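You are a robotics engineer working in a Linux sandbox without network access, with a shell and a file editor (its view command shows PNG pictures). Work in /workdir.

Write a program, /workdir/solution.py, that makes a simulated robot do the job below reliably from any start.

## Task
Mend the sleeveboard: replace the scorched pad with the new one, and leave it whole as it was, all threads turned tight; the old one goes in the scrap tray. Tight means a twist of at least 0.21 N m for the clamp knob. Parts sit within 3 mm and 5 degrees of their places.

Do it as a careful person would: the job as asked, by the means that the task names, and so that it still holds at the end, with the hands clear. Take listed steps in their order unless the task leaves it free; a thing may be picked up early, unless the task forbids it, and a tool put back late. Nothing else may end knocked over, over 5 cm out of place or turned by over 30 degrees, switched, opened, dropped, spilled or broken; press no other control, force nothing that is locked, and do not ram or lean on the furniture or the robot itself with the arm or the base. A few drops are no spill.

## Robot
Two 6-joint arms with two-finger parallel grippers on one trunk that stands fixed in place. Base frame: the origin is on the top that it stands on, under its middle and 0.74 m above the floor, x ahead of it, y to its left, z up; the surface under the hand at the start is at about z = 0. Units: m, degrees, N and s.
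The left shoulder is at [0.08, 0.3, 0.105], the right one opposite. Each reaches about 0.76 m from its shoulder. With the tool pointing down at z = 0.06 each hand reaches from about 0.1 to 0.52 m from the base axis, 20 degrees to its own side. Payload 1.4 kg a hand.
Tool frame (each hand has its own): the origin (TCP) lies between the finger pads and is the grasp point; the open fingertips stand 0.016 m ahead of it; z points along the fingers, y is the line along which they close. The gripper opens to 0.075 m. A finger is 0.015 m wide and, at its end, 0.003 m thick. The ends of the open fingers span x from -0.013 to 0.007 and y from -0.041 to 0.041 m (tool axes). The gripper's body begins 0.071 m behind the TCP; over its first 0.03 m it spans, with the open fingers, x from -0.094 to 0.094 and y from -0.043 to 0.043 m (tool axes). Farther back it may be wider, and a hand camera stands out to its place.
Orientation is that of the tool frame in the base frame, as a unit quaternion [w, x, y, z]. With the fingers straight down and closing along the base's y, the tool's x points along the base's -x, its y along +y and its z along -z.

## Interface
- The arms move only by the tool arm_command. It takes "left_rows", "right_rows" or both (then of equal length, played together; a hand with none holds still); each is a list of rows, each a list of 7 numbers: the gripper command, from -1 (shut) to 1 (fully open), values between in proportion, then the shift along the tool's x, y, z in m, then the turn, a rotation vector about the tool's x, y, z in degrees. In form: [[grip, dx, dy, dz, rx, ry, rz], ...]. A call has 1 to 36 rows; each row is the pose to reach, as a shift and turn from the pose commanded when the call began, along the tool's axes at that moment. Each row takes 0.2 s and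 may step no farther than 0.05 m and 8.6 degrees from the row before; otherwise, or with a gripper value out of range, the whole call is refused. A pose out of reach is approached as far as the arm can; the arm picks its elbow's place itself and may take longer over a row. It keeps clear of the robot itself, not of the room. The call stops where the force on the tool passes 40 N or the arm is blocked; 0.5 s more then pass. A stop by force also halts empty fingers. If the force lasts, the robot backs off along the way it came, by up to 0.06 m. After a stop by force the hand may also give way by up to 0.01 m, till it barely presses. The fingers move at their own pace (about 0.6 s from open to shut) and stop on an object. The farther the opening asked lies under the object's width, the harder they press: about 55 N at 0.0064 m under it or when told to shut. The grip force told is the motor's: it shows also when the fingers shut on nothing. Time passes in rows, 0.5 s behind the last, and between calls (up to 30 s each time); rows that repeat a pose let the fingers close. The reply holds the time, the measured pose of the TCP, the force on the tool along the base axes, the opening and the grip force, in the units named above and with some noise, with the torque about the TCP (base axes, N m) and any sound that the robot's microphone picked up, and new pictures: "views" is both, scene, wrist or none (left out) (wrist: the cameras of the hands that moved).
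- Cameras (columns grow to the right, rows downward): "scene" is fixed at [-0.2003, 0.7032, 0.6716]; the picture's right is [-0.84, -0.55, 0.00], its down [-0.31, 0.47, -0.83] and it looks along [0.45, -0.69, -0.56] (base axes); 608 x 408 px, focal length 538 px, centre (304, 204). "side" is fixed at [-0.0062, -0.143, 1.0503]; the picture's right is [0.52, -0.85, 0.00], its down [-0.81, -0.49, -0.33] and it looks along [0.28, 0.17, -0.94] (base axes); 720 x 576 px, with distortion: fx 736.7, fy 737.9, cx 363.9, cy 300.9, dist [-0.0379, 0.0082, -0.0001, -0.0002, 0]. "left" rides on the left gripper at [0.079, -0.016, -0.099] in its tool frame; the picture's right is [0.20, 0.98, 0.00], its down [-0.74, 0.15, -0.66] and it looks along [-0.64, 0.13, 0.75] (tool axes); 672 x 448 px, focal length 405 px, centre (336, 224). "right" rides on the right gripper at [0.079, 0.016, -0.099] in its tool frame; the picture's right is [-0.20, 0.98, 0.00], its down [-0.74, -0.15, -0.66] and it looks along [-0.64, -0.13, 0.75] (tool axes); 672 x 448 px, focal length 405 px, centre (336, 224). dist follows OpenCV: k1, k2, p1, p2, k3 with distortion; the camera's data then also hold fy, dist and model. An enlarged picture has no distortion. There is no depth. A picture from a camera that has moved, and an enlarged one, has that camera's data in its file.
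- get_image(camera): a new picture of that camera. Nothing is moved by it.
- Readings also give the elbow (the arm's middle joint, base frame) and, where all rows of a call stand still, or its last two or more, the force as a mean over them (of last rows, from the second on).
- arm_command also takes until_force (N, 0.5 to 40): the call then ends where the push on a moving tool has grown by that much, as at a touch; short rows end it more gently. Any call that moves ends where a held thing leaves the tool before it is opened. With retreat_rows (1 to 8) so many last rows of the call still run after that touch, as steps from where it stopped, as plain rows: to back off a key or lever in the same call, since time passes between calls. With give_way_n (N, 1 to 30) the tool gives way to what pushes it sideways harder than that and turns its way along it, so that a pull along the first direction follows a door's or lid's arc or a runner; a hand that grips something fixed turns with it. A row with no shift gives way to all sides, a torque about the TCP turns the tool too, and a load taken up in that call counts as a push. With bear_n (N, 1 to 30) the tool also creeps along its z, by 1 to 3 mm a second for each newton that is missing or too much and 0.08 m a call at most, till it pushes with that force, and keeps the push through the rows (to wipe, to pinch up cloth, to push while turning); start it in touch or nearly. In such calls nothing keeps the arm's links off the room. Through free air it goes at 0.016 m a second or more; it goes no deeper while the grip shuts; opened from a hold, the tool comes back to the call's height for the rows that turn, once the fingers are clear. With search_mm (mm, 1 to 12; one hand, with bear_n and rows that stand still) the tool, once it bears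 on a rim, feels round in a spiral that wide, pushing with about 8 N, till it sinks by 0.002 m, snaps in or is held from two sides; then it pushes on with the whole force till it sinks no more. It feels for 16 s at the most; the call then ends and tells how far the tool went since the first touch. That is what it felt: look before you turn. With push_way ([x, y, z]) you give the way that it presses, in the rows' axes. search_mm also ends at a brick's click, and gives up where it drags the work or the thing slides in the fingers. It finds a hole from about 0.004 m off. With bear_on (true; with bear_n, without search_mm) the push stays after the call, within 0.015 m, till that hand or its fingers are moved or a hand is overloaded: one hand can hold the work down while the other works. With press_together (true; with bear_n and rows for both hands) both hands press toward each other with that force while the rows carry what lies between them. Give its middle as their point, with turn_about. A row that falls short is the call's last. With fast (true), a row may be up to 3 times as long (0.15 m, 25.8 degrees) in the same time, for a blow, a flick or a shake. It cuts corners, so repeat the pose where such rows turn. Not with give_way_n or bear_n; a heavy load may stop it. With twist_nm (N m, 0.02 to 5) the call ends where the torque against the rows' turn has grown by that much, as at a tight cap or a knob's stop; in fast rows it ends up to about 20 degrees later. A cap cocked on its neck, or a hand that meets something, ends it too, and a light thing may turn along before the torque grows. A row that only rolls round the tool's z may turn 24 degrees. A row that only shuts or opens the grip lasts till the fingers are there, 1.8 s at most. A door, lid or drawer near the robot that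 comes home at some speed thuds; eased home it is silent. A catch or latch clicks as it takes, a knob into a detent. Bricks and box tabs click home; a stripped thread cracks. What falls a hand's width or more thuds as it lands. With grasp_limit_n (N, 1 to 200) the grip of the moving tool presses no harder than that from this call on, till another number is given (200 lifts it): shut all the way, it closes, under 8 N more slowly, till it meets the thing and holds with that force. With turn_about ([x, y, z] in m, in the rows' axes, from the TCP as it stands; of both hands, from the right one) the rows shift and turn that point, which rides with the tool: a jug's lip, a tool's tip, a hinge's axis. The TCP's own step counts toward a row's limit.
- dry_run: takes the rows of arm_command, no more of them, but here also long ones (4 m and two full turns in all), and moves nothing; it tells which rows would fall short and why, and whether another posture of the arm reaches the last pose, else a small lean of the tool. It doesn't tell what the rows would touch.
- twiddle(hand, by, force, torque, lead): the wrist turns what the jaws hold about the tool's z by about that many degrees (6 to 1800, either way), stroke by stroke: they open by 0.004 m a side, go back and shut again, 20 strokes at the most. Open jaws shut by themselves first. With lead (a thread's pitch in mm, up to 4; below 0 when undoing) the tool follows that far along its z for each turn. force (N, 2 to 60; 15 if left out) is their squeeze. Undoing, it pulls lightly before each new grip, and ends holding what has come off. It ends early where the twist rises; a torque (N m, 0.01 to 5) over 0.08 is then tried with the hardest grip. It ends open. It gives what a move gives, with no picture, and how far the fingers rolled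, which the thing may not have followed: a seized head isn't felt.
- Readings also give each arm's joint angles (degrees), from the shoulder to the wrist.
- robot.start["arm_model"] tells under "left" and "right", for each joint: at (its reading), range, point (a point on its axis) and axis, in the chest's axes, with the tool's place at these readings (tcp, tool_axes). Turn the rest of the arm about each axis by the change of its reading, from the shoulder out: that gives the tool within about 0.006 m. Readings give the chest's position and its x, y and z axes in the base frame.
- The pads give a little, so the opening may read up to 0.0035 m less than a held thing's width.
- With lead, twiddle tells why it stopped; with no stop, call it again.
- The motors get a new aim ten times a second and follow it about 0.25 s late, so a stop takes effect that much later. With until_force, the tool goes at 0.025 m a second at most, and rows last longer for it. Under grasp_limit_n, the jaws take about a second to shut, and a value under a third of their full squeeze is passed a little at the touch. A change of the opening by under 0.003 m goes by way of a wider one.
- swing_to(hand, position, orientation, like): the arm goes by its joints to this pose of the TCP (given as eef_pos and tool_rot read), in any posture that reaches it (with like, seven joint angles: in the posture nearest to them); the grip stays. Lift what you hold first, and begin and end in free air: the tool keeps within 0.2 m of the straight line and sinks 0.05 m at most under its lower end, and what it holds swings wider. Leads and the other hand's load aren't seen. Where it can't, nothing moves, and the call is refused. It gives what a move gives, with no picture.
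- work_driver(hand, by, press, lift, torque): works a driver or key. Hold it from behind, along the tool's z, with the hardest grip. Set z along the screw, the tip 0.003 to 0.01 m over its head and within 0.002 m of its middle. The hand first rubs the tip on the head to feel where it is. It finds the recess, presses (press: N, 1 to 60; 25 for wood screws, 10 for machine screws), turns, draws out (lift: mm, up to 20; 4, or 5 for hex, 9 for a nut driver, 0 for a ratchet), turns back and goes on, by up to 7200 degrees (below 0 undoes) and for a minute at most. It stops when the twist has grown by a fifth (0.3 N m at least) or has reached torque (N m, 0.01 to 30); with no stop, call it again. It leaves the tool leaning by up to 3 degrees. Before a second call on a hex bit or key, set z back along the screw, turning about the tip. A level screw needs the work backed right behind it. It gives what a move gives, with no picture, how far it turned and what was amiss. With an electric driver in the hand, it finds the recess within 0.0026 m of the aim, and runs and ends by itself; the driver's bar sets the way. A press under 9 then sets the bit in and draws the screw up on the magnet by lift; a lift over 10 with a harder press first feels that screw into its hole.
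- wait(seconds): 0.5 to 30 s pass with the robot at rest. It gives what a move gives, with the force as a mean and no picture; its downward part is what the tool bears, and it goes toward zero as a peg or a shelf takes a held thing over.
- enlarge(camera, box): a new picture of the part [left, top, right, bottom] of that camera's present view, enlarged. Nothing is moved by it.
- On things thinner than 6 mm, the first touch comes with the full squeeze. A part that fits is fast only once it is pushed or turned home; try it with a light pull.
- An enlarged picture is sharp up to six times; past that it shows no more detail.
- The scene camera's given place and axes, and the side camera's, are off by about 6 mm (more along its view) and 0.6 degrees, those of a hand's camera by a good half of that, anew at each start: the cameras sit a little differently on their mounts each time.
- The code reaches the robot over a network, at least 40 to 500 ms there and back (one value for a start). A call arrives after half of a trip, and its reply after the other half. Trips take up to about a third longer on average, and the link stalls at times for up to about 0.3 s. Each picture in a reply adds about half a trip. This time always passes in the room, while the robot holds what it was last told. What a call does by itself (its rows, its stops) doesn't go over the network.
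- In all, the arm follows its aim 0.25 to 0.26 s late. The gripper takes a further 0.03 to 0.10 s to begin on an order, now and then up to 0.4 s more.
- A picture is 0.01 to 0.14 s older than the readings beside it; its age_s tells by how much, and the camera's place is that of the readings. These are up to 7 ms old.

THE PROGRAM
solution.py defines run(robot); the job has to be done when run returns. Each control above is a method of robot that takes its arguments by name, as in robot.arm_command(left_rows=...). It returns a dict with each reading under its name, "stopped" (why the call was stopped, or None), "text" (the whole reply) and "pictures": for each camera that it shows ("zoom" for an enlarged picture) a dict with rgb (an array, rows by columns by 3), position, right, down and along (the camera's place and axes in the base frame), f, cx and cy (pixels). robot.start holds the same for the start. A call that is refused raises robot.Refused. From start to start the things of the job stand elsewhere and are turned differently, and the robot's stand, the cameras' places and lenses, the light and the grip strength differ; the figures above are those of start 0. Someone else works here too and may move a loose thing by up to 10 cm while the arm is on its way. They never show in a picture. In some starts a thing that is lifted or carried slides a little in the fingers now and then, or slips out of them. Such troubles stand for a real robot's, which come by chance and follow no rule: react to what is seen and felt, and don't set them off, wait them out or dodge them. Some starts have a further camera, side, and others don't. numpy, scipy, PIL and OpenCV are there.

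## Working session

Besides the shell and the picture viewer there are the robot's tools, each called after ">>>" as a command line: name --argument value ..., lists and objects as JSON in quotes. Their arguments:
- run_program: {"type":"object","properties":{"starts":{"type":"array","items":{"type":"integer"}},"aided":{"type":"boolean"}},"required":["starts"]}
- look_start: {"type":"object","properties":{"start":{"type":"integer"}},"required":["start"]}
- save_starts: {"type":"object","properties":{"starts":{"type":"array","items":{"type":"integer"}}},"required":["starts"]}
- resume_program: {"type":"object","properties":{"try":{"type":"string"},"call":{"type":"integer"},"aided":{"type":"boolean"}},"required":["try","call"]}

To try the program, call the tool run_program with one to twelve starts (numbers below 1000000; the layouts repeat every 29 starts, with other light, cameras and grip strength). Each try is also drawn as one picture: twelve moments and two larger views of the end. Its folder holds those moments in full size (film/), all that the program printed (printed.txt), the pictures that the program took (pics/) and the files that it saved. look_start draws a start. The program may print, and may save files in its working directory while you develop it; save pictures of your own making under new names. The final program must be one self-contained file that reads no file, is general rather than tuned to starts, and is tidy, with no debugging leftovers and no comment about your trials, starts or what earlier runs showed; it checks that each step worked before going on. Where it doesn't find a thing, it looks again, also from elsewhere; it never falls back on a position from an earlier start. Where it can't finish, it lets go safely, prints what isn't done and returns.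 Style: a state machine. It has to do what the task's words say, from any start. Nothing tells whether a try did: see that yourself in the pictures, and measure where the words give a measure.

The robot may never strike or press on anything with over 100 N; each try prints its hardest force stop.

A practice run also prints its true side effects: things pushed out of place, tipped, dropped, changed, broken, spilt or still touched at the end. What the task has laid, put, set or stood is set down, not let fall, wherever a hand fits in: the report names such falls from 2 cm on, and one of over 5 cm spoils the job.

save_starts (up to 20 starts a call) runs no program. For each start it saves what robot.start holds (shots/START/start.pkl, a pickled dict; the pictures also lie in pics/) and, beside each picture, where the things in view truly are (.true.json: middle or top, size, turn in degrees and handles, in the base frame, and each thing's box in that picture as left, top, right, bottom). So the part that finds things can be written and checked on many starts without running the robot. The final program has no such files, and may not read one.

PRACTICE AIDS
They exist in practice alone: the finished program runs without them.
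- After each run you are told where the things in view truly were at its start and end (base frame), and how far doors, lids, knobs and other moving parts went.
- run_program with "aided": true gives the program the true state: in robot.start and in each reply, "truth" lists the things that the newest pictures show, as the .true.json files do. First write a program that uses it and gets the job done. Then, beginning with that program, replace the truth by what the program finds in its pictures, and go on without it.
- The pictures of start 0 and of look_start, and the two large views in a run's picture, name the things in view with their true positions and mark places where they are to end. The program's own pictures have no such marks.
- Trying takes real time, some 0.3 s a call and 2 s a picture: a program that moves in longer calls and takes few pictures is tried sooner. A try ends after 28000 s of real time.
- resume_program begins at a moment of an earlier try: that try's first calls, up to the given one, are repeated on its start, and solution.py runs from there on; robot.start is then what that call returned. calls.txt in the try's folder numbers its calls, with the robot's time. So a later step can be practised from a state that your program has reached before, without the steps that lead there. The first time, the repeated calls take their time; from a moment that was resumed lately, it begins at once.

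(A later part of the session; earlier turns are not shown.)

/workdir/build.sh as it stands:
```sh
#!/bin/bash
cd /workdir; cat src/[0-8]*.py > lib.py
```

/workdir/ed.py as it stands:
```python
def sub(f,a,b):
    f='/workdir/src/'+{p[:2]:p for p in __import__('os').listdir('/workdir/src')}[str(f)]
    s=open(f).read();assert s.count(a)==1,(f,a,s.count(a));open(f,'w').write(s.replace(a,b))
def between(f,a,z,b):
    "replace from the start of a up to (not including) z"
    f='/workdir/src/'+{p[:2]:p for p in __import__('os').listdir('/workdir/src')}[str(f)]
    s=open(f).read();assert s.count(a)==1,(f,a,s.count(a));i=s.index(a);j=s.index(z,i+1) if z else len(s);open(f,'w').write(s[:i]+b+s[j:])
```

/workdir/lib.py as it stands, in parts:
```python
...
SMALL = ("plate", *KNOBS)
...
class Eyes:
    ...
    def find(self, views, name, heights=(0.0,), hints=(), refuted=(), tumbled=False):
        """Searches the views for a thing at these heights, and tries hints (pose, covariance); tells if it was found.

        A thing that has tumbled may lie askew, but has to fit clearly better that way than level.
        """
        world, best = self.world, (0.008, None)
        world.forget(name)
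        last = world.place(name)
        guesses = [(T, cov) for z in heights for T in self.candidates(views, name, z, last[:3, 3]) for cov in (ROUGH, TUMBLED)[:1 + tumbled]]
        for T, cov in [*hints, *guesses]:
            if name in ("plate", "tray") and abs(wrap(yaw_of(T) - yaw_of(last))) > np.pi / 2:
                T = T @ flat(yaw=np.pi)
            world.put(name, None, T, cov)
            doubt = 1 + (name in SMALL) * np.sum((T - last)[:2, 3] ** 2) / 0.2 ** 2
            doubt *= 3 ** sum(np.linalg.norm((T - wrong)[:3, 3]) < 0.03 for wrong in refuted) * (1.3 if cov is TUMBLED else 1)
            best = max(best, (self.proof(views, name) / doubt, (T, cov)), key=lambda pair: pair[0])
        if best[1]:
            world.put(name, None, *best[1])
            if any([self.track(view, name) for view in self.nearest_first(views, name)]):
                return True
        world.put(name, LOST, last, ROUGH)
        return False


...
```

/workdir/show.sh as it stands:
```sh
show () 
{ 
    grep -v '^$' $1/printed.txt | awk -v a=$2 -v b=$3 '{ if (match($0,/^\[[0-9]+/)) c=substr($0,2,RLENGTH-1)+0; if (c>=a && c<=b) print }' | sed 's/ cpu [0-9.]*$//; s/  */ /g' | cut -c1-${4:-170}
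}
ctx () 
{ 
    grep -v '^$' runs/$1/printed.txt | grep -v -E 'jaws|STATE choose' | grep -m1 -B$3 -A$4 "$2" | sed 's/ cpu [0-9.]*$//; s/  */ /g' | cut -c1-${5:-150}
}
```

```bash
cd /workdir; python3 - <<'EOF'
from ed import *
sub(60,"(0.008, None)","(0.008 if name in SMALL else 0.03, None)")
EOF
./build.sh; cat solution.py | head -5
```

```text
import sys; sys.path.insert(0,'/workdir')
import devtail,lib,random,os
def run(robot):
    lib.MISHAPS=45
    devtail.DROP.update(p=.45,left=4,rng=random.Random(os.getcwd()))
```

>>> run_program --starts '[212,213,214,215,216,217,218,219,220,221,222,223]' --aided true

```text
start 212: the program ran to its end; ended at 1418 s after 673 calls; force stops 0; side effects: none; picture: runs/027_start212/film.png
truly, at the start (base frame, m): sleeveboard frame middle [0.278, 0.007, 0.06], turned -96.0 degrees; new pad middle [0.224, 0.428, 0.008], turned -74.0 degrees; clamp plate middle [0.266, -0.093, 0.107], turned -96.0 degrees; clamp knob middle [0.27, -0.063, 0.122], turned -96.0 degrees; clamp knob middle [0.263, -0.123, 0.122], turned -96.0 degrees; scorched pad middle [0.277, 0.004, 0.093], turned -96.0 degrees; scrap tray top [0.427, 0.063, 0.004], turned -88.0 degrees; insulating board middle [0.414, -0.284, 0.014], turned -90.0 degrees; plate rest middle [0.373, -0.311, 0.006], turned -90.0 degrees; mica sheet middle [0.336, -0.293, 0.014], turned -90.0 degrees; heating element middle [0.492, -0.293, 0.045], turned -90.0 degrees; pressure plate middle [0.258, -0.284, 0.021], turned -90.0 degrees; brass thumb nut middle [0.4, -0.46, 0.017], turned -90.0 degrees; ceramic sleeve middle [0.456, -0.46, 0.03], turned -90.0 degrees; sleeveboard leaflet middle [0.618, 0.272, 0.133], turned -95.0 degrees; ceramic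 sleeve middle [0.456, -0.505, 0.03], turned -90.0 degrees
truly, at the end (base frame, m): sleeveboard frame middle [0.278, 0.007, 0.06], turned -96.0 degrees; new pad middle [0.278, 0.004, 0.093], turned -96.0 degrees; clamp plate middle [0.109, -0.012, 0.006], turned -98.0 degrees; clamp knob middle [0.142, -0.05, 0.009], turned -94.0 degrees; clamp knob middle [0.18, -0.117, 0.015], turned -18.0 degrees; scorched pad middle [0.427, 0.062, 0.012], turned -88.0 degrees; scrap tray top [0.427, 0.063, 0.004], turned -88.0 degrees; pressure plate middle [0.258, -0.284, 0.021], turned -90.0 degrees; soleplate middle [0.283, -0.555, 0.04], turned -90.0 degrees; brass thumb nut middle [0.4, -0.46, 0.017], turned -90.0 degrees; mica sheet middle [0.336, -0.293, 0.014], turned -90.0 degrees; plate rest middle [0.373, -0.311, 0.006], turned -90.0 degrees; ceramic sleeve middle [0.456, -0.505, 0.03], turned -90.0 degrees; insulating board middle [0.414, -0.284, 0.014], turned -90.0 degrees; parts board middle [0.428, -0.56, 0.012], turned -90.0 degrees; heating element middle [0.492, -0.293, 0.045], turned -90.0 degrees

start 213: the program ran to its end; ended at 3390 s after 1855 calls; force stops 0; side effects: none; picture: runs/027_start213/film.png
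truly, at the start (base frame, m): sleeveboard frame middle [0.183, -0.014, 0.06], turned -123.0 degrees; new pad middle [0.351, 0.327, 0.008], turned 13.0 degrees; clamp plate middle [0.129, -0.098, 0.107], turned -123.0 degrees; clamp knob middle [0.145, -0.073, 0.122], turned -123.0 degrees; clamp knob middle [0.112, -0.123, 0.122], turned -123.0 degrees; scorched pad middle [0.182, -0.016, 0.093], turned -123.0 degrees; scrap tray top [0.403, -0.077, 0.004], turned -93.0 degrees; insulating board middle [0.414, -0.484, 0.014], turned -90.0 degrees; mica sheet middle [0.336, -0.493, 0.014], turned -90.0 degrees; plate rest middle [0.373, -0.511, 0.006], turned -90.0 degrees; scrap tray middle [0.403, -0.077, 0.013], turned -93.0 degrees; heating element middle [0.492, -0.493, 0.045], turned -90.0 degrees; pressure plate middle [0.258, -0.484, 0.021], turned -90.0 degrees; sleeveboard leaflet middle [0.635, 0.082, 0.133], turned -92.0 degrees; brass thumb nut middle [0.4, -0.66, 0.017], turned -90.0 degrees; ceramic sleeve middle [0.456, -0.66, 0.03], turned -90.0 degrees
truly, at the end (base frame, m): sleeveboard frame middle [0.183, -0.014, 0.06], turned -123.0 degrees; new pad middle [0.182, -0.017, 0.093], turned -123.0 degrees; clamp plate middle [0.129, -0.098, 0.107], turned -123.0 degrees; clamp knob middle [0.27, -0.194, 0.015], turned 166.0 degrees; clamp knob middle [0.234, -0.251, 0.009], turned -41.0 degrees; scorched pad middle [0.404, -0.078, 0.012], turned -93.0 degrees; scrap tray top [0.403, -0.077, 0.004], turned -93.0 degrees; pressure plate middle [0.258, -0.484, 0.021], turned -90.0 degrees; mica sheet middle [0.336, -0.493, 0.014], turned -90.0 degrees; plate rest middle [0.373, -0.511, 0.006], turned -90.0 degrees; insulating board middle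 [0.414, -0.484, 0.014], turned -90.0 degrees; heating element middle [0.492, -0.493, 0.045], turned -90.0 degrees; brass thumb nut middle [0.4, -0.66, 0.017], turned -90.0 degrees; ceramic sleeve middle [0.456, -0.66, 0.03], turned -90.0 degrees; ceramic sleeve middle [0.456, -0.705, 0.03], turned -90.0 degrees; soleplate middle [0.283, -0.755, 0.04], turned -90.0 degrees

start 214: the program ran to its end; ended at 1635 s after 885 calls; force stops 0; side effects: none; picture: runs/027_start214/film.png
truly, at the start (base frame, m): sleeveboard frame middle [0.265, 0.015, 0.06], turned -99.0 degrees; new pad middle [0.464, 0.314, 0.008], turned -96.0 degrees; clamp plate middle [0.25, -0.084, 0.107], turned -99.0 degrees; clamp knob middle [0.254, -0.054, 0.122], turned -99.0 degrees; clamp knob middle [0.245, -0.113, 0.122], turned -99.0 degrees; scorched pad middle [0.264, 0.013, 0.093], turned -99.0 degrees; scrap tray top [0.432, -0.101, 0.004], turned -96.0 degrees; insulating board middle [0.414, -0.484, 0.014], turned -90.0 degrees; scrap tray middle [0.432, -0.101, 0.013], turned -96.0 degrees; mica sheet middle [0.336, -0.493, 0.014], turned -90.0 degrees; plate rest middle [0.373, -0.511, 0.006], turned -90.0 degrees; heating element middle [0.492, -0.493, 0.045], turned -90.0 degrees; pressure plate middle [0.258, -0.484, 0.021], turned -90.0 degrees; sleeveboard leaflet middle [0.636, 0.082, 0.133], turned -92.0 degrees
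truly, at the end (base frame, m): sleeveboard frame middle [0.265, 0.015, 0.06], turned -99.0 degrees; new pad middle [0.264, 0.013, 0.093], turned -98.0 degrees; clamp plate middle [0.154, 0.089, 0.006], turned -177.0 degrees; clamp knob middle [0.136, -0.027, 0.009], turned -125.0 degrees; clamp knob middle [0.263, -0.283, 0.009], turned -96.0 degrees; scorched pad middle [0.433, -0.101, 0.012], turned -96.0 degrees; scrap tray top [0.433, -0.101, 0.004], turned -96.0 degrees; pressure plate middle [0.258, -0.484, 0.021], turned -90.0 degrees; mica sheet middle [0.336, -0.493, 0.014], turned -90.0 degrees; plate rest middle [0.373, -0.511, 0.006], turned -90.0 degrees; insulating board middle [0.414, -0.484, 0.014], turned -90.0 degrees; heating element middle [0.492, -0.493, 0.045], turned -90.0 degrees; brass thumb nut middle [0.4, -0.66, 0.017], turned -90.0 degrees; ceramic sleeve middle [0.456, -0.66, 0.03], turned -90.0 degrees; ceramic sleeve middle [0.456, -0.705, 0.03], turned -90.0 degrees; soleplate middle [0.283, -0.755, 0.04], turned -90.0 degrees

start 215: the program ran to its end; ended at 1605 s after 753 calls; force stops 0; side effects: none; picture: runs/027_start215/film.png
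truly, at the start (base frame, m): sleeveboard frame middle [0.226, -0.054, 0.06], turned -120.0 degrees; new pad middle [0.311, 0.28, 0.008], turned 14.0 degrees; clamp plate middle [0.177, -0.141, 0.107], turned -120.0 degrees; clamp knob middle [0.191, -0.115, 0.122], turned -120.0 degrees; clamp knob middle [0.162, -0.167, 0.122], turned -120.0 degrees; scorched pad middle [0.225, -0.056, 0.093], turned -120.0 degrees; scrap tray top [0.463, -0.035, 0.004], turned -93.0 degrees; insulating board middle [0.414, -0.384, 0.014], turned -90.0 degrees; mica sheet middle [0.336, -0.393, 0.014], turned -90.0 degrees; plate rest middle [0.373, -0.411, 0.006], turned -90.0 degrees; heating element middle [0.492, -0.393, 0.045], turned -90.0 degrees; pressure plate middle [0.258, -0.384, 0.021], turned -90.0 degrees; brass thumb nut middle [0.4, -0.56, 0.017], turned -90.0 degrees; ceramic sleeve middle [0.456, -0.56, 0.03], turned -90.0 degrees; scrap tray middle [0.463, -0.035, 0.013], turned -93.0 degrees; sleeveboard leaflet middle [0.646, 0.136, 0.133], turned -89.0 degrees
truly, at the end (base frame, m): sleeveboard frame middle [0.225, -0.054, 0.06], turned -120.0 degrees; new pad middle [0.224, -0.056, 0.093], turned -120.0 degrees; clamp plate middle [0.177, -0.011, 0.013], turned -121.0 degrees; clamp knob middle [0.262, -0.116, 0.009], turned -120.0 degrees; clamp knob middle [0.328, -0.194, 0.009], turned 81.0 degrees; scorched pad middle [0.465, -0.038, 0.012], turned -94.0 degrees; scrap tray top [0.466, -0.035, 0.004], turned -94.0 degrees; pressure plate middle [0.258, -0.384, 0.021], turned -90.0 degrees; mica sheet middle [0.336, -0.393, 0.014], turned -90.0 degrees; plate rest middle [0.373, -0.411, 0.006], turned -90.0 degrees; insulating board middle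 [0.414, -0.384, 0.014], turned -90.0 degrees; brass thumb nut middle [0.4, -0.56, 0.017], turned -90.0 degrees; soleplate middle [0.283, -0.655, 0.04], turned -90.0 degrees; ceramic sleeve middle [0.456, -0.56, 0.03], turned -90.0 degrees; heating element middle [0.492, -0.393, 0.045], turned -90.0 degrees; ceramic sleeve middle [0.456, -0.605, 0.03], turned -90.0 degrees

start 216: the program ran to its end; ended at 1785 s after 931 calls; force stops 0; side effects: sleeve pad old was dropped, not set down; picture: runs/027_start216/film.png
truly, at the start (base frame, m): sleeveboard frame middle [0.221, 0.105, 0.06], turned -65.0 degrees; new pad middle [0.338, 0.475, 0.008], turned 18.0 degrees; clamp plate middle [0.263, 0.014, 0.107], turned -65.0 degrees; clamp knob middle [0.25, 0.041, 0.122], turned -65.0 degrees; clamp knob middle [0.275, -0.013, 0.122], turned -65.0 degrees; scorched pad middle [0.222, 0.102, 0.093], turned -65.0 degrees; scrap tray top [0.43, -0.052, 0.004], turned -93.0 degrees; insulating board middle [0.414, -0.384, 0.014], turned -90.0 degrees; mica sheet middle [0.336, -0.393, 0.014], turned -90.0 degrees; plate rest middle [0.373, -0.411, 0.006], turned -90.0 degrees; heating element middle [0.492, -0.393, 0.045], turned -90.0 degrees; pressure plate middle [0.258, -0.384, 0.021], turned -90.0 degrees; scrap tray middle [0.43, -0.052, 0.013], turned -93.0 degrees; sleeveboard leaflet middle [0.619, 0.117, 0.133], turned -87.0 degrees; brass thumb nut middle [0.4, -0.56, 0.017], turned -90.0 degrees; parts board middle [0.428, -0.66, 0.012], turned -90.0 degrees
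truly, at the end (base frame, m): sleeveboard frame middle [0.221, 0.105, 0.06], turned -65.0 degrees; new pad middle [0.338, 0.475, 0.008], turned 18.0 degrees; clamp plate middle [0.132, -0.055, 0.006], turned -88.0 degrees; clamp knob middle [0.344, 0.196, 0.009], turned 176.0 degrees; clamp knob middle [0.401, 0.036, 0.019], turned 92.0 degrees; scorched pad middle [0.353, 0.018, 0.021], turned -94.0 degrees; scrap tray top [0.43, -0.052, 0.004], turned -93.0 degrees; pressure plate middle [0.258, -0.384, 0.021], turned -90.0 degrees; mica sheet middle [0.336, -0.393, 0.014], turned -90.0 degrees; plate rest middle [0.373, -0.411, 0.006], turned -90.0 degrees; insulating board middle [0.414, -0.384, 0.014], turned -90.0 degrees; brass thumb nut middle [0.4, -0.56, 0.017], turned -90.0 degrees; soleplate middle [0.283, -0.655, 0.04], turned -90.0 degrees; ceramic sleeve middle [0.456, -0.56, 0.03], turned -90.0 degrees; heating element middle [0.492, -0.393, 0.045], turned -90.0 degrees; ceramic sleeve middle [0.456, -0.605, 0.03], turned -90.0 degrees

start 217: the program ran to its end; ended at 4098 s after 1486 calls; force stops 0; side effects: none; picture: runs/027_start217/film.png
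truly, at the start (base frame, m): sleeveboard frame middle [0.286, -0.073, 0.06], turned -89.0 degrees; new pad middle [0.298, 0.278, 0.008], turned 25.0 degrees; clamp plate middle [0.288, -0.173, 0.107], turned -89.0 degrees; clamp knob middle [0.288, -0.143, 0.122], turned -89.0 degrees; clamp knob middle [0.289, -0.203, 0.122], turned -89.0 degrees; scorched pad middle [0.286, -0.075, 0.093], turned -89.0 degrees; scrap tray top [0.431, -0.029, 0.004], turned -85.0 degrees; pressure plate middle [0.258, -0.484, 0.021], turned -90.0 degrees; mica sheet middle [0.336, -0.493, 0.014], turned -90.0 degrees; insulating board middle [0.414, -0.484, 0.014], turned -90.0 degrees; plate rest middle [0.373, -0.511, 0.006], turned -90.0 degrees; heating element middle [0.492, -0.493, 0.045], turned -90.0 degrees; scrap tray middle [0.431, -0.029, 0.013], turned -85.0 degrees; sleeveboard leaflet middle [0.641, 0.073, 0.133], turned -92.0 degrees; brass thumb nut middle [0.4, -0.66, 0.017], turned -90.0 degrees
truly, at the end (base frame, m): sleeveboard frame middle [0.286, -0.073, 0.06], turned -89.0 degrees; new pad middle [0.287, -0.075, 0.093], turned -89.0 degrees; clamp plate middle [0.404, -0.112, 0.029], turned 98.0 degrees; clamp knob middle [0.117, -0.082, 0.009], turned 11.0 degrees; clamp knob middle [0.327, -0.317, 0.009], turned -117.0 degrees; scorched pad middle [0.434, -0.028, 0.012], turned -85.0 degrees; scrap tray top [0.434, -0.029, 0.004], turned -84.0 degrees; pressure plate middle [0.258, -0.484, 0.021], turned -90.0 degrees; mica sheet middle [0.336, -0.493, 0.014], turned -90.0 degrees; plate rest middle [0.373, -0.511, 0.006], turned -90.0 degrees; insulating board middle [0.414, -0.484, 0.014], turned -90.0 degrees; heating element middle [0.492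, -0.493, 0.045], turned -90.0 degrees; brass thumb nut middle [0.4, -0.66, 0.017], turned -90.0 degrees; ceramic sleeve middle [0.456, -0.66, 0.03], turned -90.0 degrees; ceramic sleeve middle [0.456, -0.705, 0.03], turned -90.0 degrees; soleplate middle [0.283, -0.755, 0.04], turned -90.0 degrees

start 218: the program ran to its end; ended at 1502 s after 796 calls; force stops 0; side effects: none; picture: runs/027_start218/film.png
truly, at the start (base frame, m): sleeveboard frame middle [0.235, 0.152, 0.06], turned -80.0 degrees; new pad middle [0.41, 0.245, 0.008], turned 89.0 degrees; clamp plate middle [0.253, 0.054, 0.107], turned -80.0 degrees; clamp knob middle [0.247, 0.083, 0.122], turned -80.0 degrees; clamp knob middle [0.258, 0.024, 0.122], turned -80.0 degrees; scorched pad middle [0.235, 0.15, 0.093], turned -80.0 degrees; scrap tray top [0.399, -0.203, 0.004], turned -92.0 degrees; scrap tray middle [0.399, -0.203, 0.013], turned -92.0 degrees; insulating board middle [0.414, -0.484, 0.014], turned -90.0 degrees; mica sheet middle [0.336, -0.493, 0.014], turned -90.0 degrees; plate rest middle [0.373, -0.511, 0.006], turned -90.0 degrees; heating element middle [0.492, -0.493, 0.045], turned -90.0 degrees; pressure plate middle [0.258, -0.484, 0.021], turned -90.0 degrees; sleeveboard leaflet middle [0.605, -0.004, 0.133], turned -91.0 degrees; brass thumb nut middle [0.4, -0.66, 0.017], turned -90.0 degrees; ceramic sleeve middle [0.456, -0.66, 0.03], turned -90.0 degrees
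truly, at the end (base frame, m): sleeveboard frame middle [0.235, 0.152, 0.06], turned -80.0 degrees; new pad middle [0.235, 0.15, 0.093], turned -80.0 degrees; clamp plate middle [0.253, 0.053, 0.107], turned -80.0 degrees; clamp knob middle [0.165, 0.033, 0.009], turned -108.0 degrees; clamp knob middle [0.178, -0.067, 0.009], turned -153.0 degrees; scorched pad middle [0.401, -0.202, 0.012], turned -93.0 degrees; scrap tray top [0.399, -0.203, 0.004], turned -92.0 degrees; pressure plate middle [0.258, -0.484, 0.021], turned -90.0 degrees; mica sheet middle [0.336, -0.493, 0.014], turned -90.0 degrees; plate rest middle [0.373, -0.511, 0.006], turned -90.0 degrees; insulating board middle [0.414, -0.484, 0.014], turned -90.0 degrees; heating element middle [0.492, -0.493, 0.045], turned -90.0 degrees; brass thumb nut middle [0.4, -0.66, 0.017], turned -90.0 degrees; scrap tray middle [0.399, -0.203, 0.013], turned -92.0 degrees; ceramic sleeve middle [0.456, -0.66, 0.03], turned -90.0 degrees; ceramic sleeve middle [0.456, -0.705, 0.03], turned -90.0 degrees

start 219: the program ran to its end; ended at 1304 s after 605 calls; force stops 0; side effects: sleeve pad old was dropped, not set down; picture: runs/027_start219/film.png
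truly, at the start (base frame, m): sleeveboard frame middle [0.203, -0.067, 0.06], turned -86.0 degrees; new pad middle [0.281, 0.374, 0.008], turned 93.0 degrees; clamp plate middle [0.21, -0.167, 0.107], turned -86.0 degrees; clamp knob middle [0.208, -0.137, 0.122], turned -86.0 degrees; clamp knob middle [0.212, -0.197, 0.122], turned -86.0 degrees; scorched pad middle [0.203, -0.07, 0.093], turned -86.0 degrees; scrap tray top [0.365, -0.154, 0.004], turned -87.0 degrees; scrap tray middle [0.365, -0.154, 0.013], turned -87.0 degrees; insulating board middle [0.414, -0.484, 0.014], turned -90.0 degrees; mica sheet middle [0.336, -0.493, 0.014], turned -90.0 degrees; plate rest middle [0.373, -0.511, 0.006], turned -90.0 degrees; heating element middle [0.492, -0.493, 0.045], turned -90.0 degrees; pressure plate middle [0.258, -0.484, 0.021], turned -90.0 degrees; sleeveboard leaflet middle [0.612, 0.089, 0.133], turned -89.0 degrees; brass thumb nut middle [0.4, -0.66, 0.017], turned -90.0 degrees; ceramic sleeve middle [0.456, -0.66, 0.03], turned -90.0 degrees
truly, at the end (base frame, m): sleeveboard frame middle [0.203, -0.067, 0.06], turned -86.0 degrees; new pad middle [0.281, 0.374, 0.008], turned 93.0 degrees; clamp plate middle [0.235, -0.282, 0.006], turned -120.0 degrees; clamp knob middle [0.27, -0.354, 0.009], turned 153.0 degrees; clamp knob middle [0.481, -0.251, 0.009], turned -106.0 degrees; scorched pad middle [0.263, -0.053, 0.017], turned -82.0 degrees; scrap tray top [0.367, -0.154, 0.004], turned -87.0 degrees; pressure plate middle [0.258, -0.484, 0.021], turned -90.0 degrees; mica sheet middle [0.336, -0.493, 0.014], turned -90.0 degrees; plate rest middle [0.373, -0.511, 0.006], turned -90.0 degrees; insulating board middle [0.414, -0.484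, 0.014], turned -90.0 degrees; heating element middle [0.492, -0.493, 0.045], turned -90.0 degrees; brass thumb nut middle [0.4, -0.66, 0.017], turned -90.0 degrees; ceramic sleeve middle [0.456, -0.66, 0.03], turned -90.0 degrees; scrap tray middle [0.367, -0.154, 0.013], turned -87.0 degrees; ceramic sleeve middle [0.456, -0.705, 0.03], turned -90.0 degrees

start 220: the program ran to its end; ended at 1294 s after 564 calls; force stops 0; side effects: sleeve pad old was dropped, not set down; picture: runs/027_start220/film.png
truly, at the start (base frame, m): sleeveboard frame middle [0.199, -0.05, 0.06], turned -111.0 degrees; new pad middle [0.421, 0.367, 0.008], turned -96.0 degrees; clamp plate middle [0.164, -0.144, 0.107], turned -111.0 degrees; clamp knob middle [0.174, -0.116, 0.122], turned -111.0 degrees; clamp knob middle [0.153, -0.172, 0.122], turned -111.0 degrees; scorched pad middle [0.198, -0.053, 0.093], turned -111.0 degrees; scrap tray top [0.442, -0.138, 0.004], turned -89.0 degrees; scrap tray middle [0.442, -0.138, 0.013], turned -89.0 degrees; insulating board middle [0.414, -0.484, 0.014], turned -90.0 degrees; mica sheet middle [0.336, -0.493, 0.014], turned -90.0 degrees; plate rest middle [0.373, -0.511, 0.006], turned -90.0 degrees; heating element middle [0.492, -0.493, 0.045], turned -90.0 degrees; pressure plate middle [0.258, -0.484, 0.021], turned -90.0 degrees; sleeveboard leaflet middle [0.632, 0.103, 0.133], turned -91.0 degrees; brass thumb nut middle [0.4, -0.66, 0.017], turned -90.0 degrees; ceramic sleeve middle [0.456, -0.66, 0.03], turned -90.0 degrees
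truly, at the end (base frame, m): sleeveboard frame middle [0.198, -0.051, 0.06], turned -111.0 degrees; new pad middle [0.421, 0.367, 0.008], turned -96.0 degrees; clamp plate middle [0.309, -0.198, 0.006], turned -42.0 degrees; clamp knob middle [0.243, -0.192, 0.009], turned -40.0 degrees; scorched pad middle [0.249, -0.06, 0.023], turned -109.0 degrees; pressure plate middle [0.258, -0.484, 0.021], turned -90.0 degrees; mica sheet middle [0.336, -0.493, 0.014], turned -90.0 degrees; plate rest middle [0.373, -0.511, 0.006], turned -90.0 degrees; insulating board middle [0.414, -0.484, 0.014], turned -90.0 degrees; heating element middle [0.492, -0.493, 0.045], turned -90.0 degrees; brass thumb nut middle [0.4, -0.66, 0.017], turned -90.0 degrees; ceramic sleeve middle [0.456, -0.66, 0.03], turned -90.0 degrees; ceramic sleeve middle [0.456, -0.705, 0.03], turned -90.0 degrees; soleplate middle [0.283, -0.755, 0.04], turned -90.0 degrees; scrap tray middle [0.442, -0.138, 0.013], turned -89.0 degrees; parts board middle [0.428, -0.76, 0.012], turned -90.0 degrees

start 221: the program ran to its end; ended at 2937 s after 1514 calls; force stops 0; side effects: none; picture: runs/027_start221/film.png
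truly, at the start (base frame, m): sleeveboard frame middle [0.132, 0.034, 0.06], turned -94.0 degrees; new pad middle [0.307, 0.344, 0.008], turned 67.0 degrees; clamp plate middle [0.125, -0.065, 0.107], turned -94.0 degrees; clamp knob middle [0.127, -0.035, 0.122], turned -94.0 degrees; clamp knob middle [0.122, -0.095, 0.122], turned -94.0 degrees; scorched pad middle [0.132, 0.032, 0.093], turned -94.0 degrees; scrap tray top [0.342, -0.052, 0.004], turned -100.0 degrees; insulating board middle [0.364, -0.434, 0.014], turned -90.0 degrees; heating element middle [0.442, -0.443, 0.045], turned -90.0 degrees; plate rest middle [0.323, -0.461, 0.006], turned -90.0 degrees; mica sheet middle [0.286, -0.443, 0.014], turned -90.0 degrees; pressure plate middle [0.208, -0.434, 0.021], turned -90.0 degrees; scrap tray middle [0.342, -0.052, 0.013], turned -100.0 degrees; sleeveboard leaflet middle [0.554, -0.035, 0.133], turned -89.0 degrees; ceramic sleeve middle [0.406, -0.61, 0.03], turned -90.0 degrees; brass thumb nut middle [0.35, -0.61, 0.017], turned -90.0 degrees
truly, at the end (base frame, m): sleeveboard frame middle [0.132, 0.034, 0.06], turned -94.0 degrees; new pad middle [0.132, 0.031, 0.093], turned -94.0 degrees; clamp plate middle [0.124, -0.065, 0.107], turned -94.0 degrees; clamp knob middle [0.286, -0.131, 0.019], turned -101.0 degrees; clamp knob middle [0.127, -0.036, 0.128], turned 112.0 degrees; scorched pad middle [0.342, -0.054, 0.012], turned -100.0 degrees; pressure plate middle [0.208, -0.434, 0.021], turned -90.0 degrees; mica sheet middle [0.286, -0.443, 0.014], turned -90.0 degrees; plate rest middle [0.323, -0.461, 0.006], turned -90.0 degrees; insulating board middle [0.364, -0.434, 0.014], turned -90.0 degrees; heating element middle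 [0.442, -0.443, 0.045], turned -90.0 degrees; brass thumb nut middle [0.35, -0.61, 0.017], turned -90.0 degrees; ceramic sleeve middle [0.406, -0.61, 0.03], turned -90.0 degrees; ceramic sleeve middle [0.406, -0.655, 0.03], turned -90.0 degrees; soleplate middle [0.233, -0.705, 0.04], turned -90.0 degrees; parts board middle [0.378, -0.71, 0.012], turned -90.0 degrees

start 222: the program ran to its end; ended at 2157 s after 1055 calls; force stops 0; side effects: sleeve knob0 is still touched; picture: runs/027_start222/film.png
truly, at the start (base frame, m): sleeveboard frame middle [0.167, -0.02, 0.06], turned -74.0 degrees; new pad middle [0.32, 0.313, 0.008], turned -152.0 degrees; clamp plate middle [0.194, -0.117, 0.107], turned -74.0 degrees; clamp knob middle [0.186, -0.088, 0.122], turned -74.0 degrees; clamp knob middle [0.202, -0.146, 0.122], turned -74.0 degrees; scorched pad middle [0.168, -0.023, 0.093], turned -74.0 degrees; scrap tray top [0.408, -0.107, 0.004], turned -97.0 degrees; scrap tray middle [0.408, -0.107, 0.013], turned -97.0 degrees; insulating board middle [0.414, -0.484, 0.014], turned -90.0 degrees; mica sheet middle [0.336, -0.493, 0.014], turned -90.0 degrees; plate rest middle [0.373, -0.511, 0.006], turned -90.0 degrees; heating element middle [0.492, -0.493, 0.045], turned -90.0 degrees; pressure plate middle [0.258, -0.484, 0.021], turned -90.0 degrees; sleeveboard leaflet middle [0.633, 0.131, 0.133], turned -85.0 degrees; brass thumb nut middle [0.4, -0.66, 0.017], turned -90.0 degrees; ceramic sleeve middle [0.456, -0.705, 0.03], turned -90.0 degrees
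truly, at the end (base frame, m): sleeveboard frame middle [0.269, -0.378, 0.096], turned -114.0 degrees; new pad middle [0.271, -0.377, 0.129], turned -115.0 degrees; clamp plate middle [0.229, -0.464, 0.151], turned -114.0 degrees; clamp knob middle [0.241, -0.436, 0.17], turned 27.0 degrees; clamp knob middle [0.249, -0.315, 0.009], turned 29.0 degrees; scorched pad middle [0.41, -0.108, 0.012], turned -97.0 degrees; scrap tray top [0.409, -0.107, 0.004], turned -97.0 degrees; mica sheet middle [0.336, -0.493, 0.014], turned -90.0 degrees; plate rest middle [0.373, -0.511, 0.006], turned -90.0 degrees; insulating board middle [0.414, -0.484, 0.014], turned -90.0 degrees; heating element middle [0.492, -0.493, 0.045], turned -90.0 degrees; brass thumb nut middle [0.4, -0.66, 0.017], turned -90.0 degrees; ceramic sleeve middle [0.456, -0.66, 0.03], turned -90.0 degrees; ceramic sleeve middle [0.456, -0.705, 0.03], turned -90.0 degrees; soleplate middle [0.283, -0.755, 0.04], turned -90.0 degrees; scrap tray middle [0.409, -0.107, 0.013], turned -97.0 degrees

start 223: the program ran to its end; ended at 1614 s after 658 calls; force stops 0; side effects: sleeve pad old was dropped, not set down; picture: runs/027_start223/film.png
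truly, at the start (base frame, m): sleeveboard frame middle [0.259, 0.063, 0.06], turned -109.0 degrees; new pad middle [0.415, 0.261, 0.008], turned -86.0 degrees; clamp plate middle [0.227, -0.032, 0.107], turned -109.0 degrees; clamp knob middle [0.236, -0.004, 0.122], turned -109.0 degrees; clamp knob middle [0.217, -0.06, 0.122], turned -109.0 degrees; scorched pad middle [0.258, 0.06, 0.093], turned -109.0 degrees; scrap tray top [0.426, -0.12, 0.004], turned -90.0 degrees; scrap tray middle [0.426, -0.12, 0.013], turned -90.0 degrees; insulating board middle [0.414, -0.484, 0.014], turned -90.0 degrees; mica sheet middle [0.336, -0.493, 0.014], turned -90.0 degrees; plate rest middle [0.373, -0.511, 0.006], turned -90.0 degrees; heating element middle [0.492, -0.493, 0.045], turned -90.0 degrees; pressure plate middle [0.258, -0.484, 0.021], turned -90.0 degrees; sleeveboard leaflet middle [0.608, 0.064, 0.133], turned -91.0 degrees; brass thumb nut middle [0.4, -0.66, 0.017], turned -90.0 degrees; ceramic sleeve middle [0.456, -0.66, 0.03], turned -90.0 degrees
truly, at the end (base frame, m): sleeveboard frame middle [0.259, 0.063, 0.06], turned -109.0 degrees; new pad middle [0.415, 0.261, 0.008], turned -86.0 degrees; clamp plate middle [0.338, -0.087, 0.016], turned -115.0 degrees; clamp knob middle [0.353, 0.017, 0.009], turned -69.0 degrees; clamp knob middle [0.332, -0.144, 0.009], turned -67.0 degrees; scorched pad middle [0.302, 0.052, 0.026], turned -108.0 degrees; scrap tray top [0.433, -0.12, 0.004], turned -92.0 degrees; pressure plate middle [0.258, -0.484, 0.021], turned -90.0 degrees; mica sheet middle [0.336, -0.493, 0.014], turned -90.0 degrees; plate rest middle [0.373, -0.511, 0.006], turned -90.0 degrees; insulating board middle [0.414, -0.484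, 0.014], turned -90.0 degrees; heating element middle [0.492, -0.493, 0.045], turned -90.0 degrees; brass thumb nut middle [0.4, -0.66, 0.017], turned -90.0 degrees; ceramic sleeve middle [0.456, -0.66, 0.03], turned -90.0 degrees; ceramic sleeve middle [0.456, -0.705, 0.03], turned -90.0 degrees; scrap tray middle [0.433, -0.12, 0.013], turned -92.0 degrees
```

```bash
cd /workdir; for r in runs/027_*; do echo "== $r"; grep -E 'DROPPED|Trouble|Error' $r/printed.txt | grep -v 'left the tool' | sed 's/^\[\([0-9]*\) [0-9]*s\]/\1/; s/\.0//g; s/  */ /g; s/\. / /g' | cut -c1-125 | uniq -c | head -11; done
```

```text
== runs/027_start212
      1 280 DROPPED second knob from [ 168 -126 64.] -> [([142, -50, 9], 0), ([180, -117, 15], 88)]
      1 337 DROPPED plate from [239 -46 180.] -> [([109, -12, 6], 0)]
     39 Trouble: no hand can bring the plate to its place.
== runs/027_start213
      1 181 DROPPED first knob from [270 -93 108.] -> [([240, -128, 9], 180), ([112, -123, 122], 0)]
      1 422 DROPPED new pad from [312 414 118.] -> [([216, 396, 39], 12)]
      1 519 DROPPED plate from [ 316 -293 46.] -> [([315, -291, 6], 0)]
      2 Trouble: the thread of the first knob does not take.
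      1 948 DROPPED first knob from [ 277 -176 26.] -> [([270, -194, 15], 88), ([234, -251, 9], 0)]
      2 Trouble: the first knob is nowhere to be seen.
      2 Trouble: the first knob is not seen where it was.
      1 Trouble: the first knob is nowhere to be seen.
      1 Trouble: the first knob is not seen where it was.
      3 Trouble: the first knob is nowhere to be seen.
== runs/027_start214
      1 Trouble: the right hand meets something under the plate.
      1 422 DROPPED new pad from [354 166 198.] -> [([348, 256, 8], 0)]
      1 469 DROPPED new pad from [377 141 95.] -> [([352, 228, 8], 0)]
      2 Trouble: the left hand is held up beside the new pad.
      1 670 DROPPED plate from [124 100 79.] -> [([134, 97, 6], 0)]
      1 717 DROPPED plate from [149 93 94.] -> [([154, 89, 6], 0)]
     31 Trouble: no hand can bring the plate to its place.
== runs/027_start215
      1 177 DROPPED first knob from [245 -90 149.] -> [([279, -105, 15], 88), ([161, -167, 122], 0)]
      1 371 DROPPED plate from [193 -50 206.] -> [([177, -11, 13], 17)]
      1 451 DROPPED old pad from [275 -89 183.] -> [([373, -16, 8], 180)]
     37 Trouble: no hand can bring the plate to its place.
== runs/027_start216
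      1 278 DROPPED second knob from [290 -33 185.] -> [([344, 196, 9], 0), ([401, 36, 19], 88)]
      1 421 DROPPED old pad from [376 -72 113.] -> [([353, 18, 21], 30)]
      2 Trouble: the right hand is held up beside the old pad.
     19 Trouble: the left hand is held up beside the old pad.
== runs/027_start217
      1 180 DROPPED first knob from [252 -96 138.] -> [([153, -91, 9], 0), ([289, -203, 122], 0)]
      1 316 DROPPED plate from [219 -59 139.] -> [([187, -63, 6], 180)]
      1 499 DROPPED plate from [201 -63 106.] -> [([190, -74, 6], 180)]
      1 624 DROPPED plate from [ 342 -152 149.] -> [([404, -112, 29], 172)]
      6 Trouble: the plate is nowhere to be seen.
== runs/027_start218
      1 183 DROPPED first knob from [152 36 92.] -> [([165, 33, 9], 0), ([258, 24, 122], 0)]
      1 377 DROPPED old pad from [359 -52 199.] -> [([359, 41, 26], 7)]
      1 555 DROPPED plate from [ 259 -167 84.] -> [([273, -172, 6], 0)]
     37 Trouble: no hand can bring the first knob to its place.
== runs/027_start219
      1 177 DROPPED first knob from [ 263 -218 193.] -> [([273, -208, 12], 154), ([212, -197, 122], 0)]
      1 312 DROPPED plate from [ 232 -276 156.] -> [([235, -282, 6], 0)]
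      1 372 DROPPED old pad from [ 266 -146 190.] -> [([263, -53, 17], 13)]
     39 Trouble: no hand can bring the old pad to its place.
== runs/027_start220
      1 178 DROPPED first knob from [220 -84 172.] -> [([267, -88, 9], 0), ([153, -172, 122], 0)]
      1 290 DROPPED second knob from [ 244 -157 162.] -> [([267, -88, 9], 0), ([253, -167, 9], 0)]
      1 368 DROPPED old pad from [ 194 -139 160.] -> [([249, -60, 23], 175)]
     37 Trouble: no hand can bring the old pad to its place.
== runs/027_start221
      1 331 DROPPED plate from [199 -29 239.] -> [([225, -30, 6], 0)]
      1 520 DROPPED plate from [301 112 88.] -> [([261, 128, 6], 180)]
      1 656 DROPPED first knob from [ 288 -135 136.] -> [([286, -131, 19], 88), ([271, 17, 9], 0)]
      1 Trouble: the second knob is not seen where it was.
      7 Trouble: the second knob is nowhere to be seen.
== runs/027_start222
      1 Trouble: the plate is not seen where it was.
      1 591 DROPPED first knob from [278 -4 106.] -> [([277, -13, 9], 0), ([249, -315, 9], 0)]
      1 627 DROPPED first knob from [278 -11 24.] -> [([277, -12, 9], 0), ([249, -315, 9], 0)]
      1 Trouble: the right hand does not get to its place.
      1 Trouble: the frame is not seen where it was.
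      6 Trouble: the frame is nowhere to be seen.
      3 Trouble: there is no place to put the first knob down.
== runs/027_start223
      1 175 DROPPED first knob from [247 13 164.] -> [([278, 56, 110], 180), ([217, -60, 122], 0)]
      1 285 DROPPED second knob from [303 -93 147.] -> [([277, 56, 110], 180), ([317, -46, 15], 88)]
      1 417 DROPPED old pad from [267 -50 162.] -> [([302, 52, 26], 46)]
      2 Trouble: the old pad is not seen where it was.
     35 Trouble: no hand can bring the old pad to its place.
```

```bash
cd /workdir; . show.sh; ctx 027_start222 'does not get to its place' 42 3 170 | grep -v doubt_between
```

```text
[604 1231s] track right first knob True 0.95/59 0.94/59 moved 23.2mm 1.8deg err 0.4 5.2 -0.1 yaw 0.0 tilt 0.0/0 0.3s
[604 1231s] track side first knob True 0.97/64 0.97/64 moved 3.3mm 0.3deg err 0.9 2.4 0.3 yaw 0.0 tilt 0.0/0 0.2s
[604 1231s] find first knob True err 0.9 2.4 0.3 yaw 0.0 tilt 0.0/0
[605 1237s] travel right to [308. -8. 93.] off 0.8
[607 1238s] track right first knob True 0.94/55 0.94/54 moved 2.6mm 0.9deg err 0.8 2.7 0.3 yaw 0.0 tilt 0.0/0 0.3s
[607 1238s] note_support first knob None
[607 1238s] STATE fit_knob ['first knob'] wall 1645
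[607 1238s] transfer first knob right x 1 lean 0 
[609 1242s] travel right to [279. -12. 46.] off 0.8
[611 1243s] track right first knob True 0.82/56 0.83/56 moved 2.7mm 0.5deg err 0.7 2.7 0.2 yaw 0.0 tilt 0.0/0 0.3s
[611 1243s] track right frame True 0.53/54 0.56/53 0.79/41 moved 63.8mm 0.4deg err 20.7 -58.5 0.1 yaw -0.8 tilt 0.3/0 2.4s
[617 1254s] lower right left 0.2 side [-0.1 -1.2] F [ 0.4 -0.2 2.7]
[627 1264s] DROPPED first knob from [278. -11. 24.] -> [([277.0, -12.0, 9.0], 0), ([249.0, -315.0, 9.0], 0)]
Trouble: the right hand could not be lifted: stopped: the held thing left the tool.
[627 1264s] STATE recover wall 1673
[633 1274s] STATE search ['first knob'] wall 1677
[635 1274s] track side first knob True 0.99/63 0.99/63 moved 12.2mm 0.0deg err 0.9 2.6 0.0 yaw 0.0 tilt 0.0/0 0.2s
[635 1274s] find first knob True err 0.9 2.6 0.0 yaw 0.0 tilt 0.0/0
[636 1280s] travel right to [310. -58. 124.] off 1.8
[640 1282s] track right first knob True 0.97/57 0.97/57 moved 6.0mm 2.1deg err 0.9 5.5 -0.0 yaw 0.0 tilt 0.0/0 0.3s
[640 1282s] track side first knob True 0.98/64 0.98/64 moved 2.6mm 0.0deg err 0.7 3.2 0.2 yaw 0.0 tilt 0.0/0 0.2s
[640 1282s] find first knob True err 0.7 3.2 0.2 yaw 0.0 tilt 0.0/0
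[641 1288s] travel right to [309. -35. 92.] off 2.1
[643 1289s] track right first knob True 0.89/59 0.89/59 moved 1.0mm 0.3deg err 0.7 3.4 0.2 yaw 0.0 tilt 0.0/0 0.3s
[643 1289s] note_support first knob None
[643 1289s] STATE fit_knob ['first knob'] wall 1713
[643 1289s] transfer first knob right x -1 lean 0 
[649 1302s] travel right to [277. -7. 46.] off 1.0
[651 1304s] track right frame True 0.74/49 0.72/50 0.72/49 moved 3.3mm 0.5deg err 20.8 -59.5 0.2 yaw -0.8 tilt 0.3/0 3.1s
[651 1304s] track right first knob True 0.94/56 0.95/55 moved 3.0mm 0.4deg err 0.8 2.2 -1.0 yaw 0.0 tilt 0.0/0 0.3s
[657 1315s] lower right left -0.2 side [-0.3 -0.6] F [-0.2 0.3 2.5]
[661 1320s] track right first knob True 0.73/37 0.73/37 moved 2.5mm 3.3deg err 0.2 1.0 -1.8 yaw 0.0 tilt 3.3/0 0.2s
[664 1331s] travel right to [ 211. -150. 160.] off 1.3
[666 1332s] track right first knob True 0.91/38 0.91/37 moved 0.4mm 1.9deg err -1.5 3.2 -1.5 yaw 0.0 tilt 2.3/3 0.2s
[668 1334s] track right frame True 0.38/328 0.44/362 0.81/445 moved 67.5mm 1.7deg err -3.0 2.2 0.7 yaw 0.7 tilt 0.3/0 14.0s
[676 1362s] track right first knob True 0.80/37 0.78/38 moved 0.1mm 0.7deg err -1.5 2.6 -0.9 yaw 0.0 tilt 0.9/1 0.2s
[678 1363s] track right frame True 0.78/320 0.79/320 0.79/319 moved 1.6mm 0.4deg err -3.4 2.0 0.7 yaw 0.7 tilt 0.3/0 9.4s
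[683 1380s] lower right left 1.5 side [-0.1 0.6] F [-0.9 3.4 4.6]
[686 1394s] swing True yaw 369 (360..605) rise 5.58 off [-0.7 -0.1 1.1] F [4. 1.5 1. ] T [-0.22 0.31 0.06]
[688 1396s] comes_off True F [-1.7 3.2 2.6]
Trouble: the right hand does not get to its place.
[693 1412s] STATE recover wall 1914
[698 1418s] STATE fit_knob ['first knob'] wall 1920
[704 1426s] travel right to [187. -85. 160.] off 3.4
```

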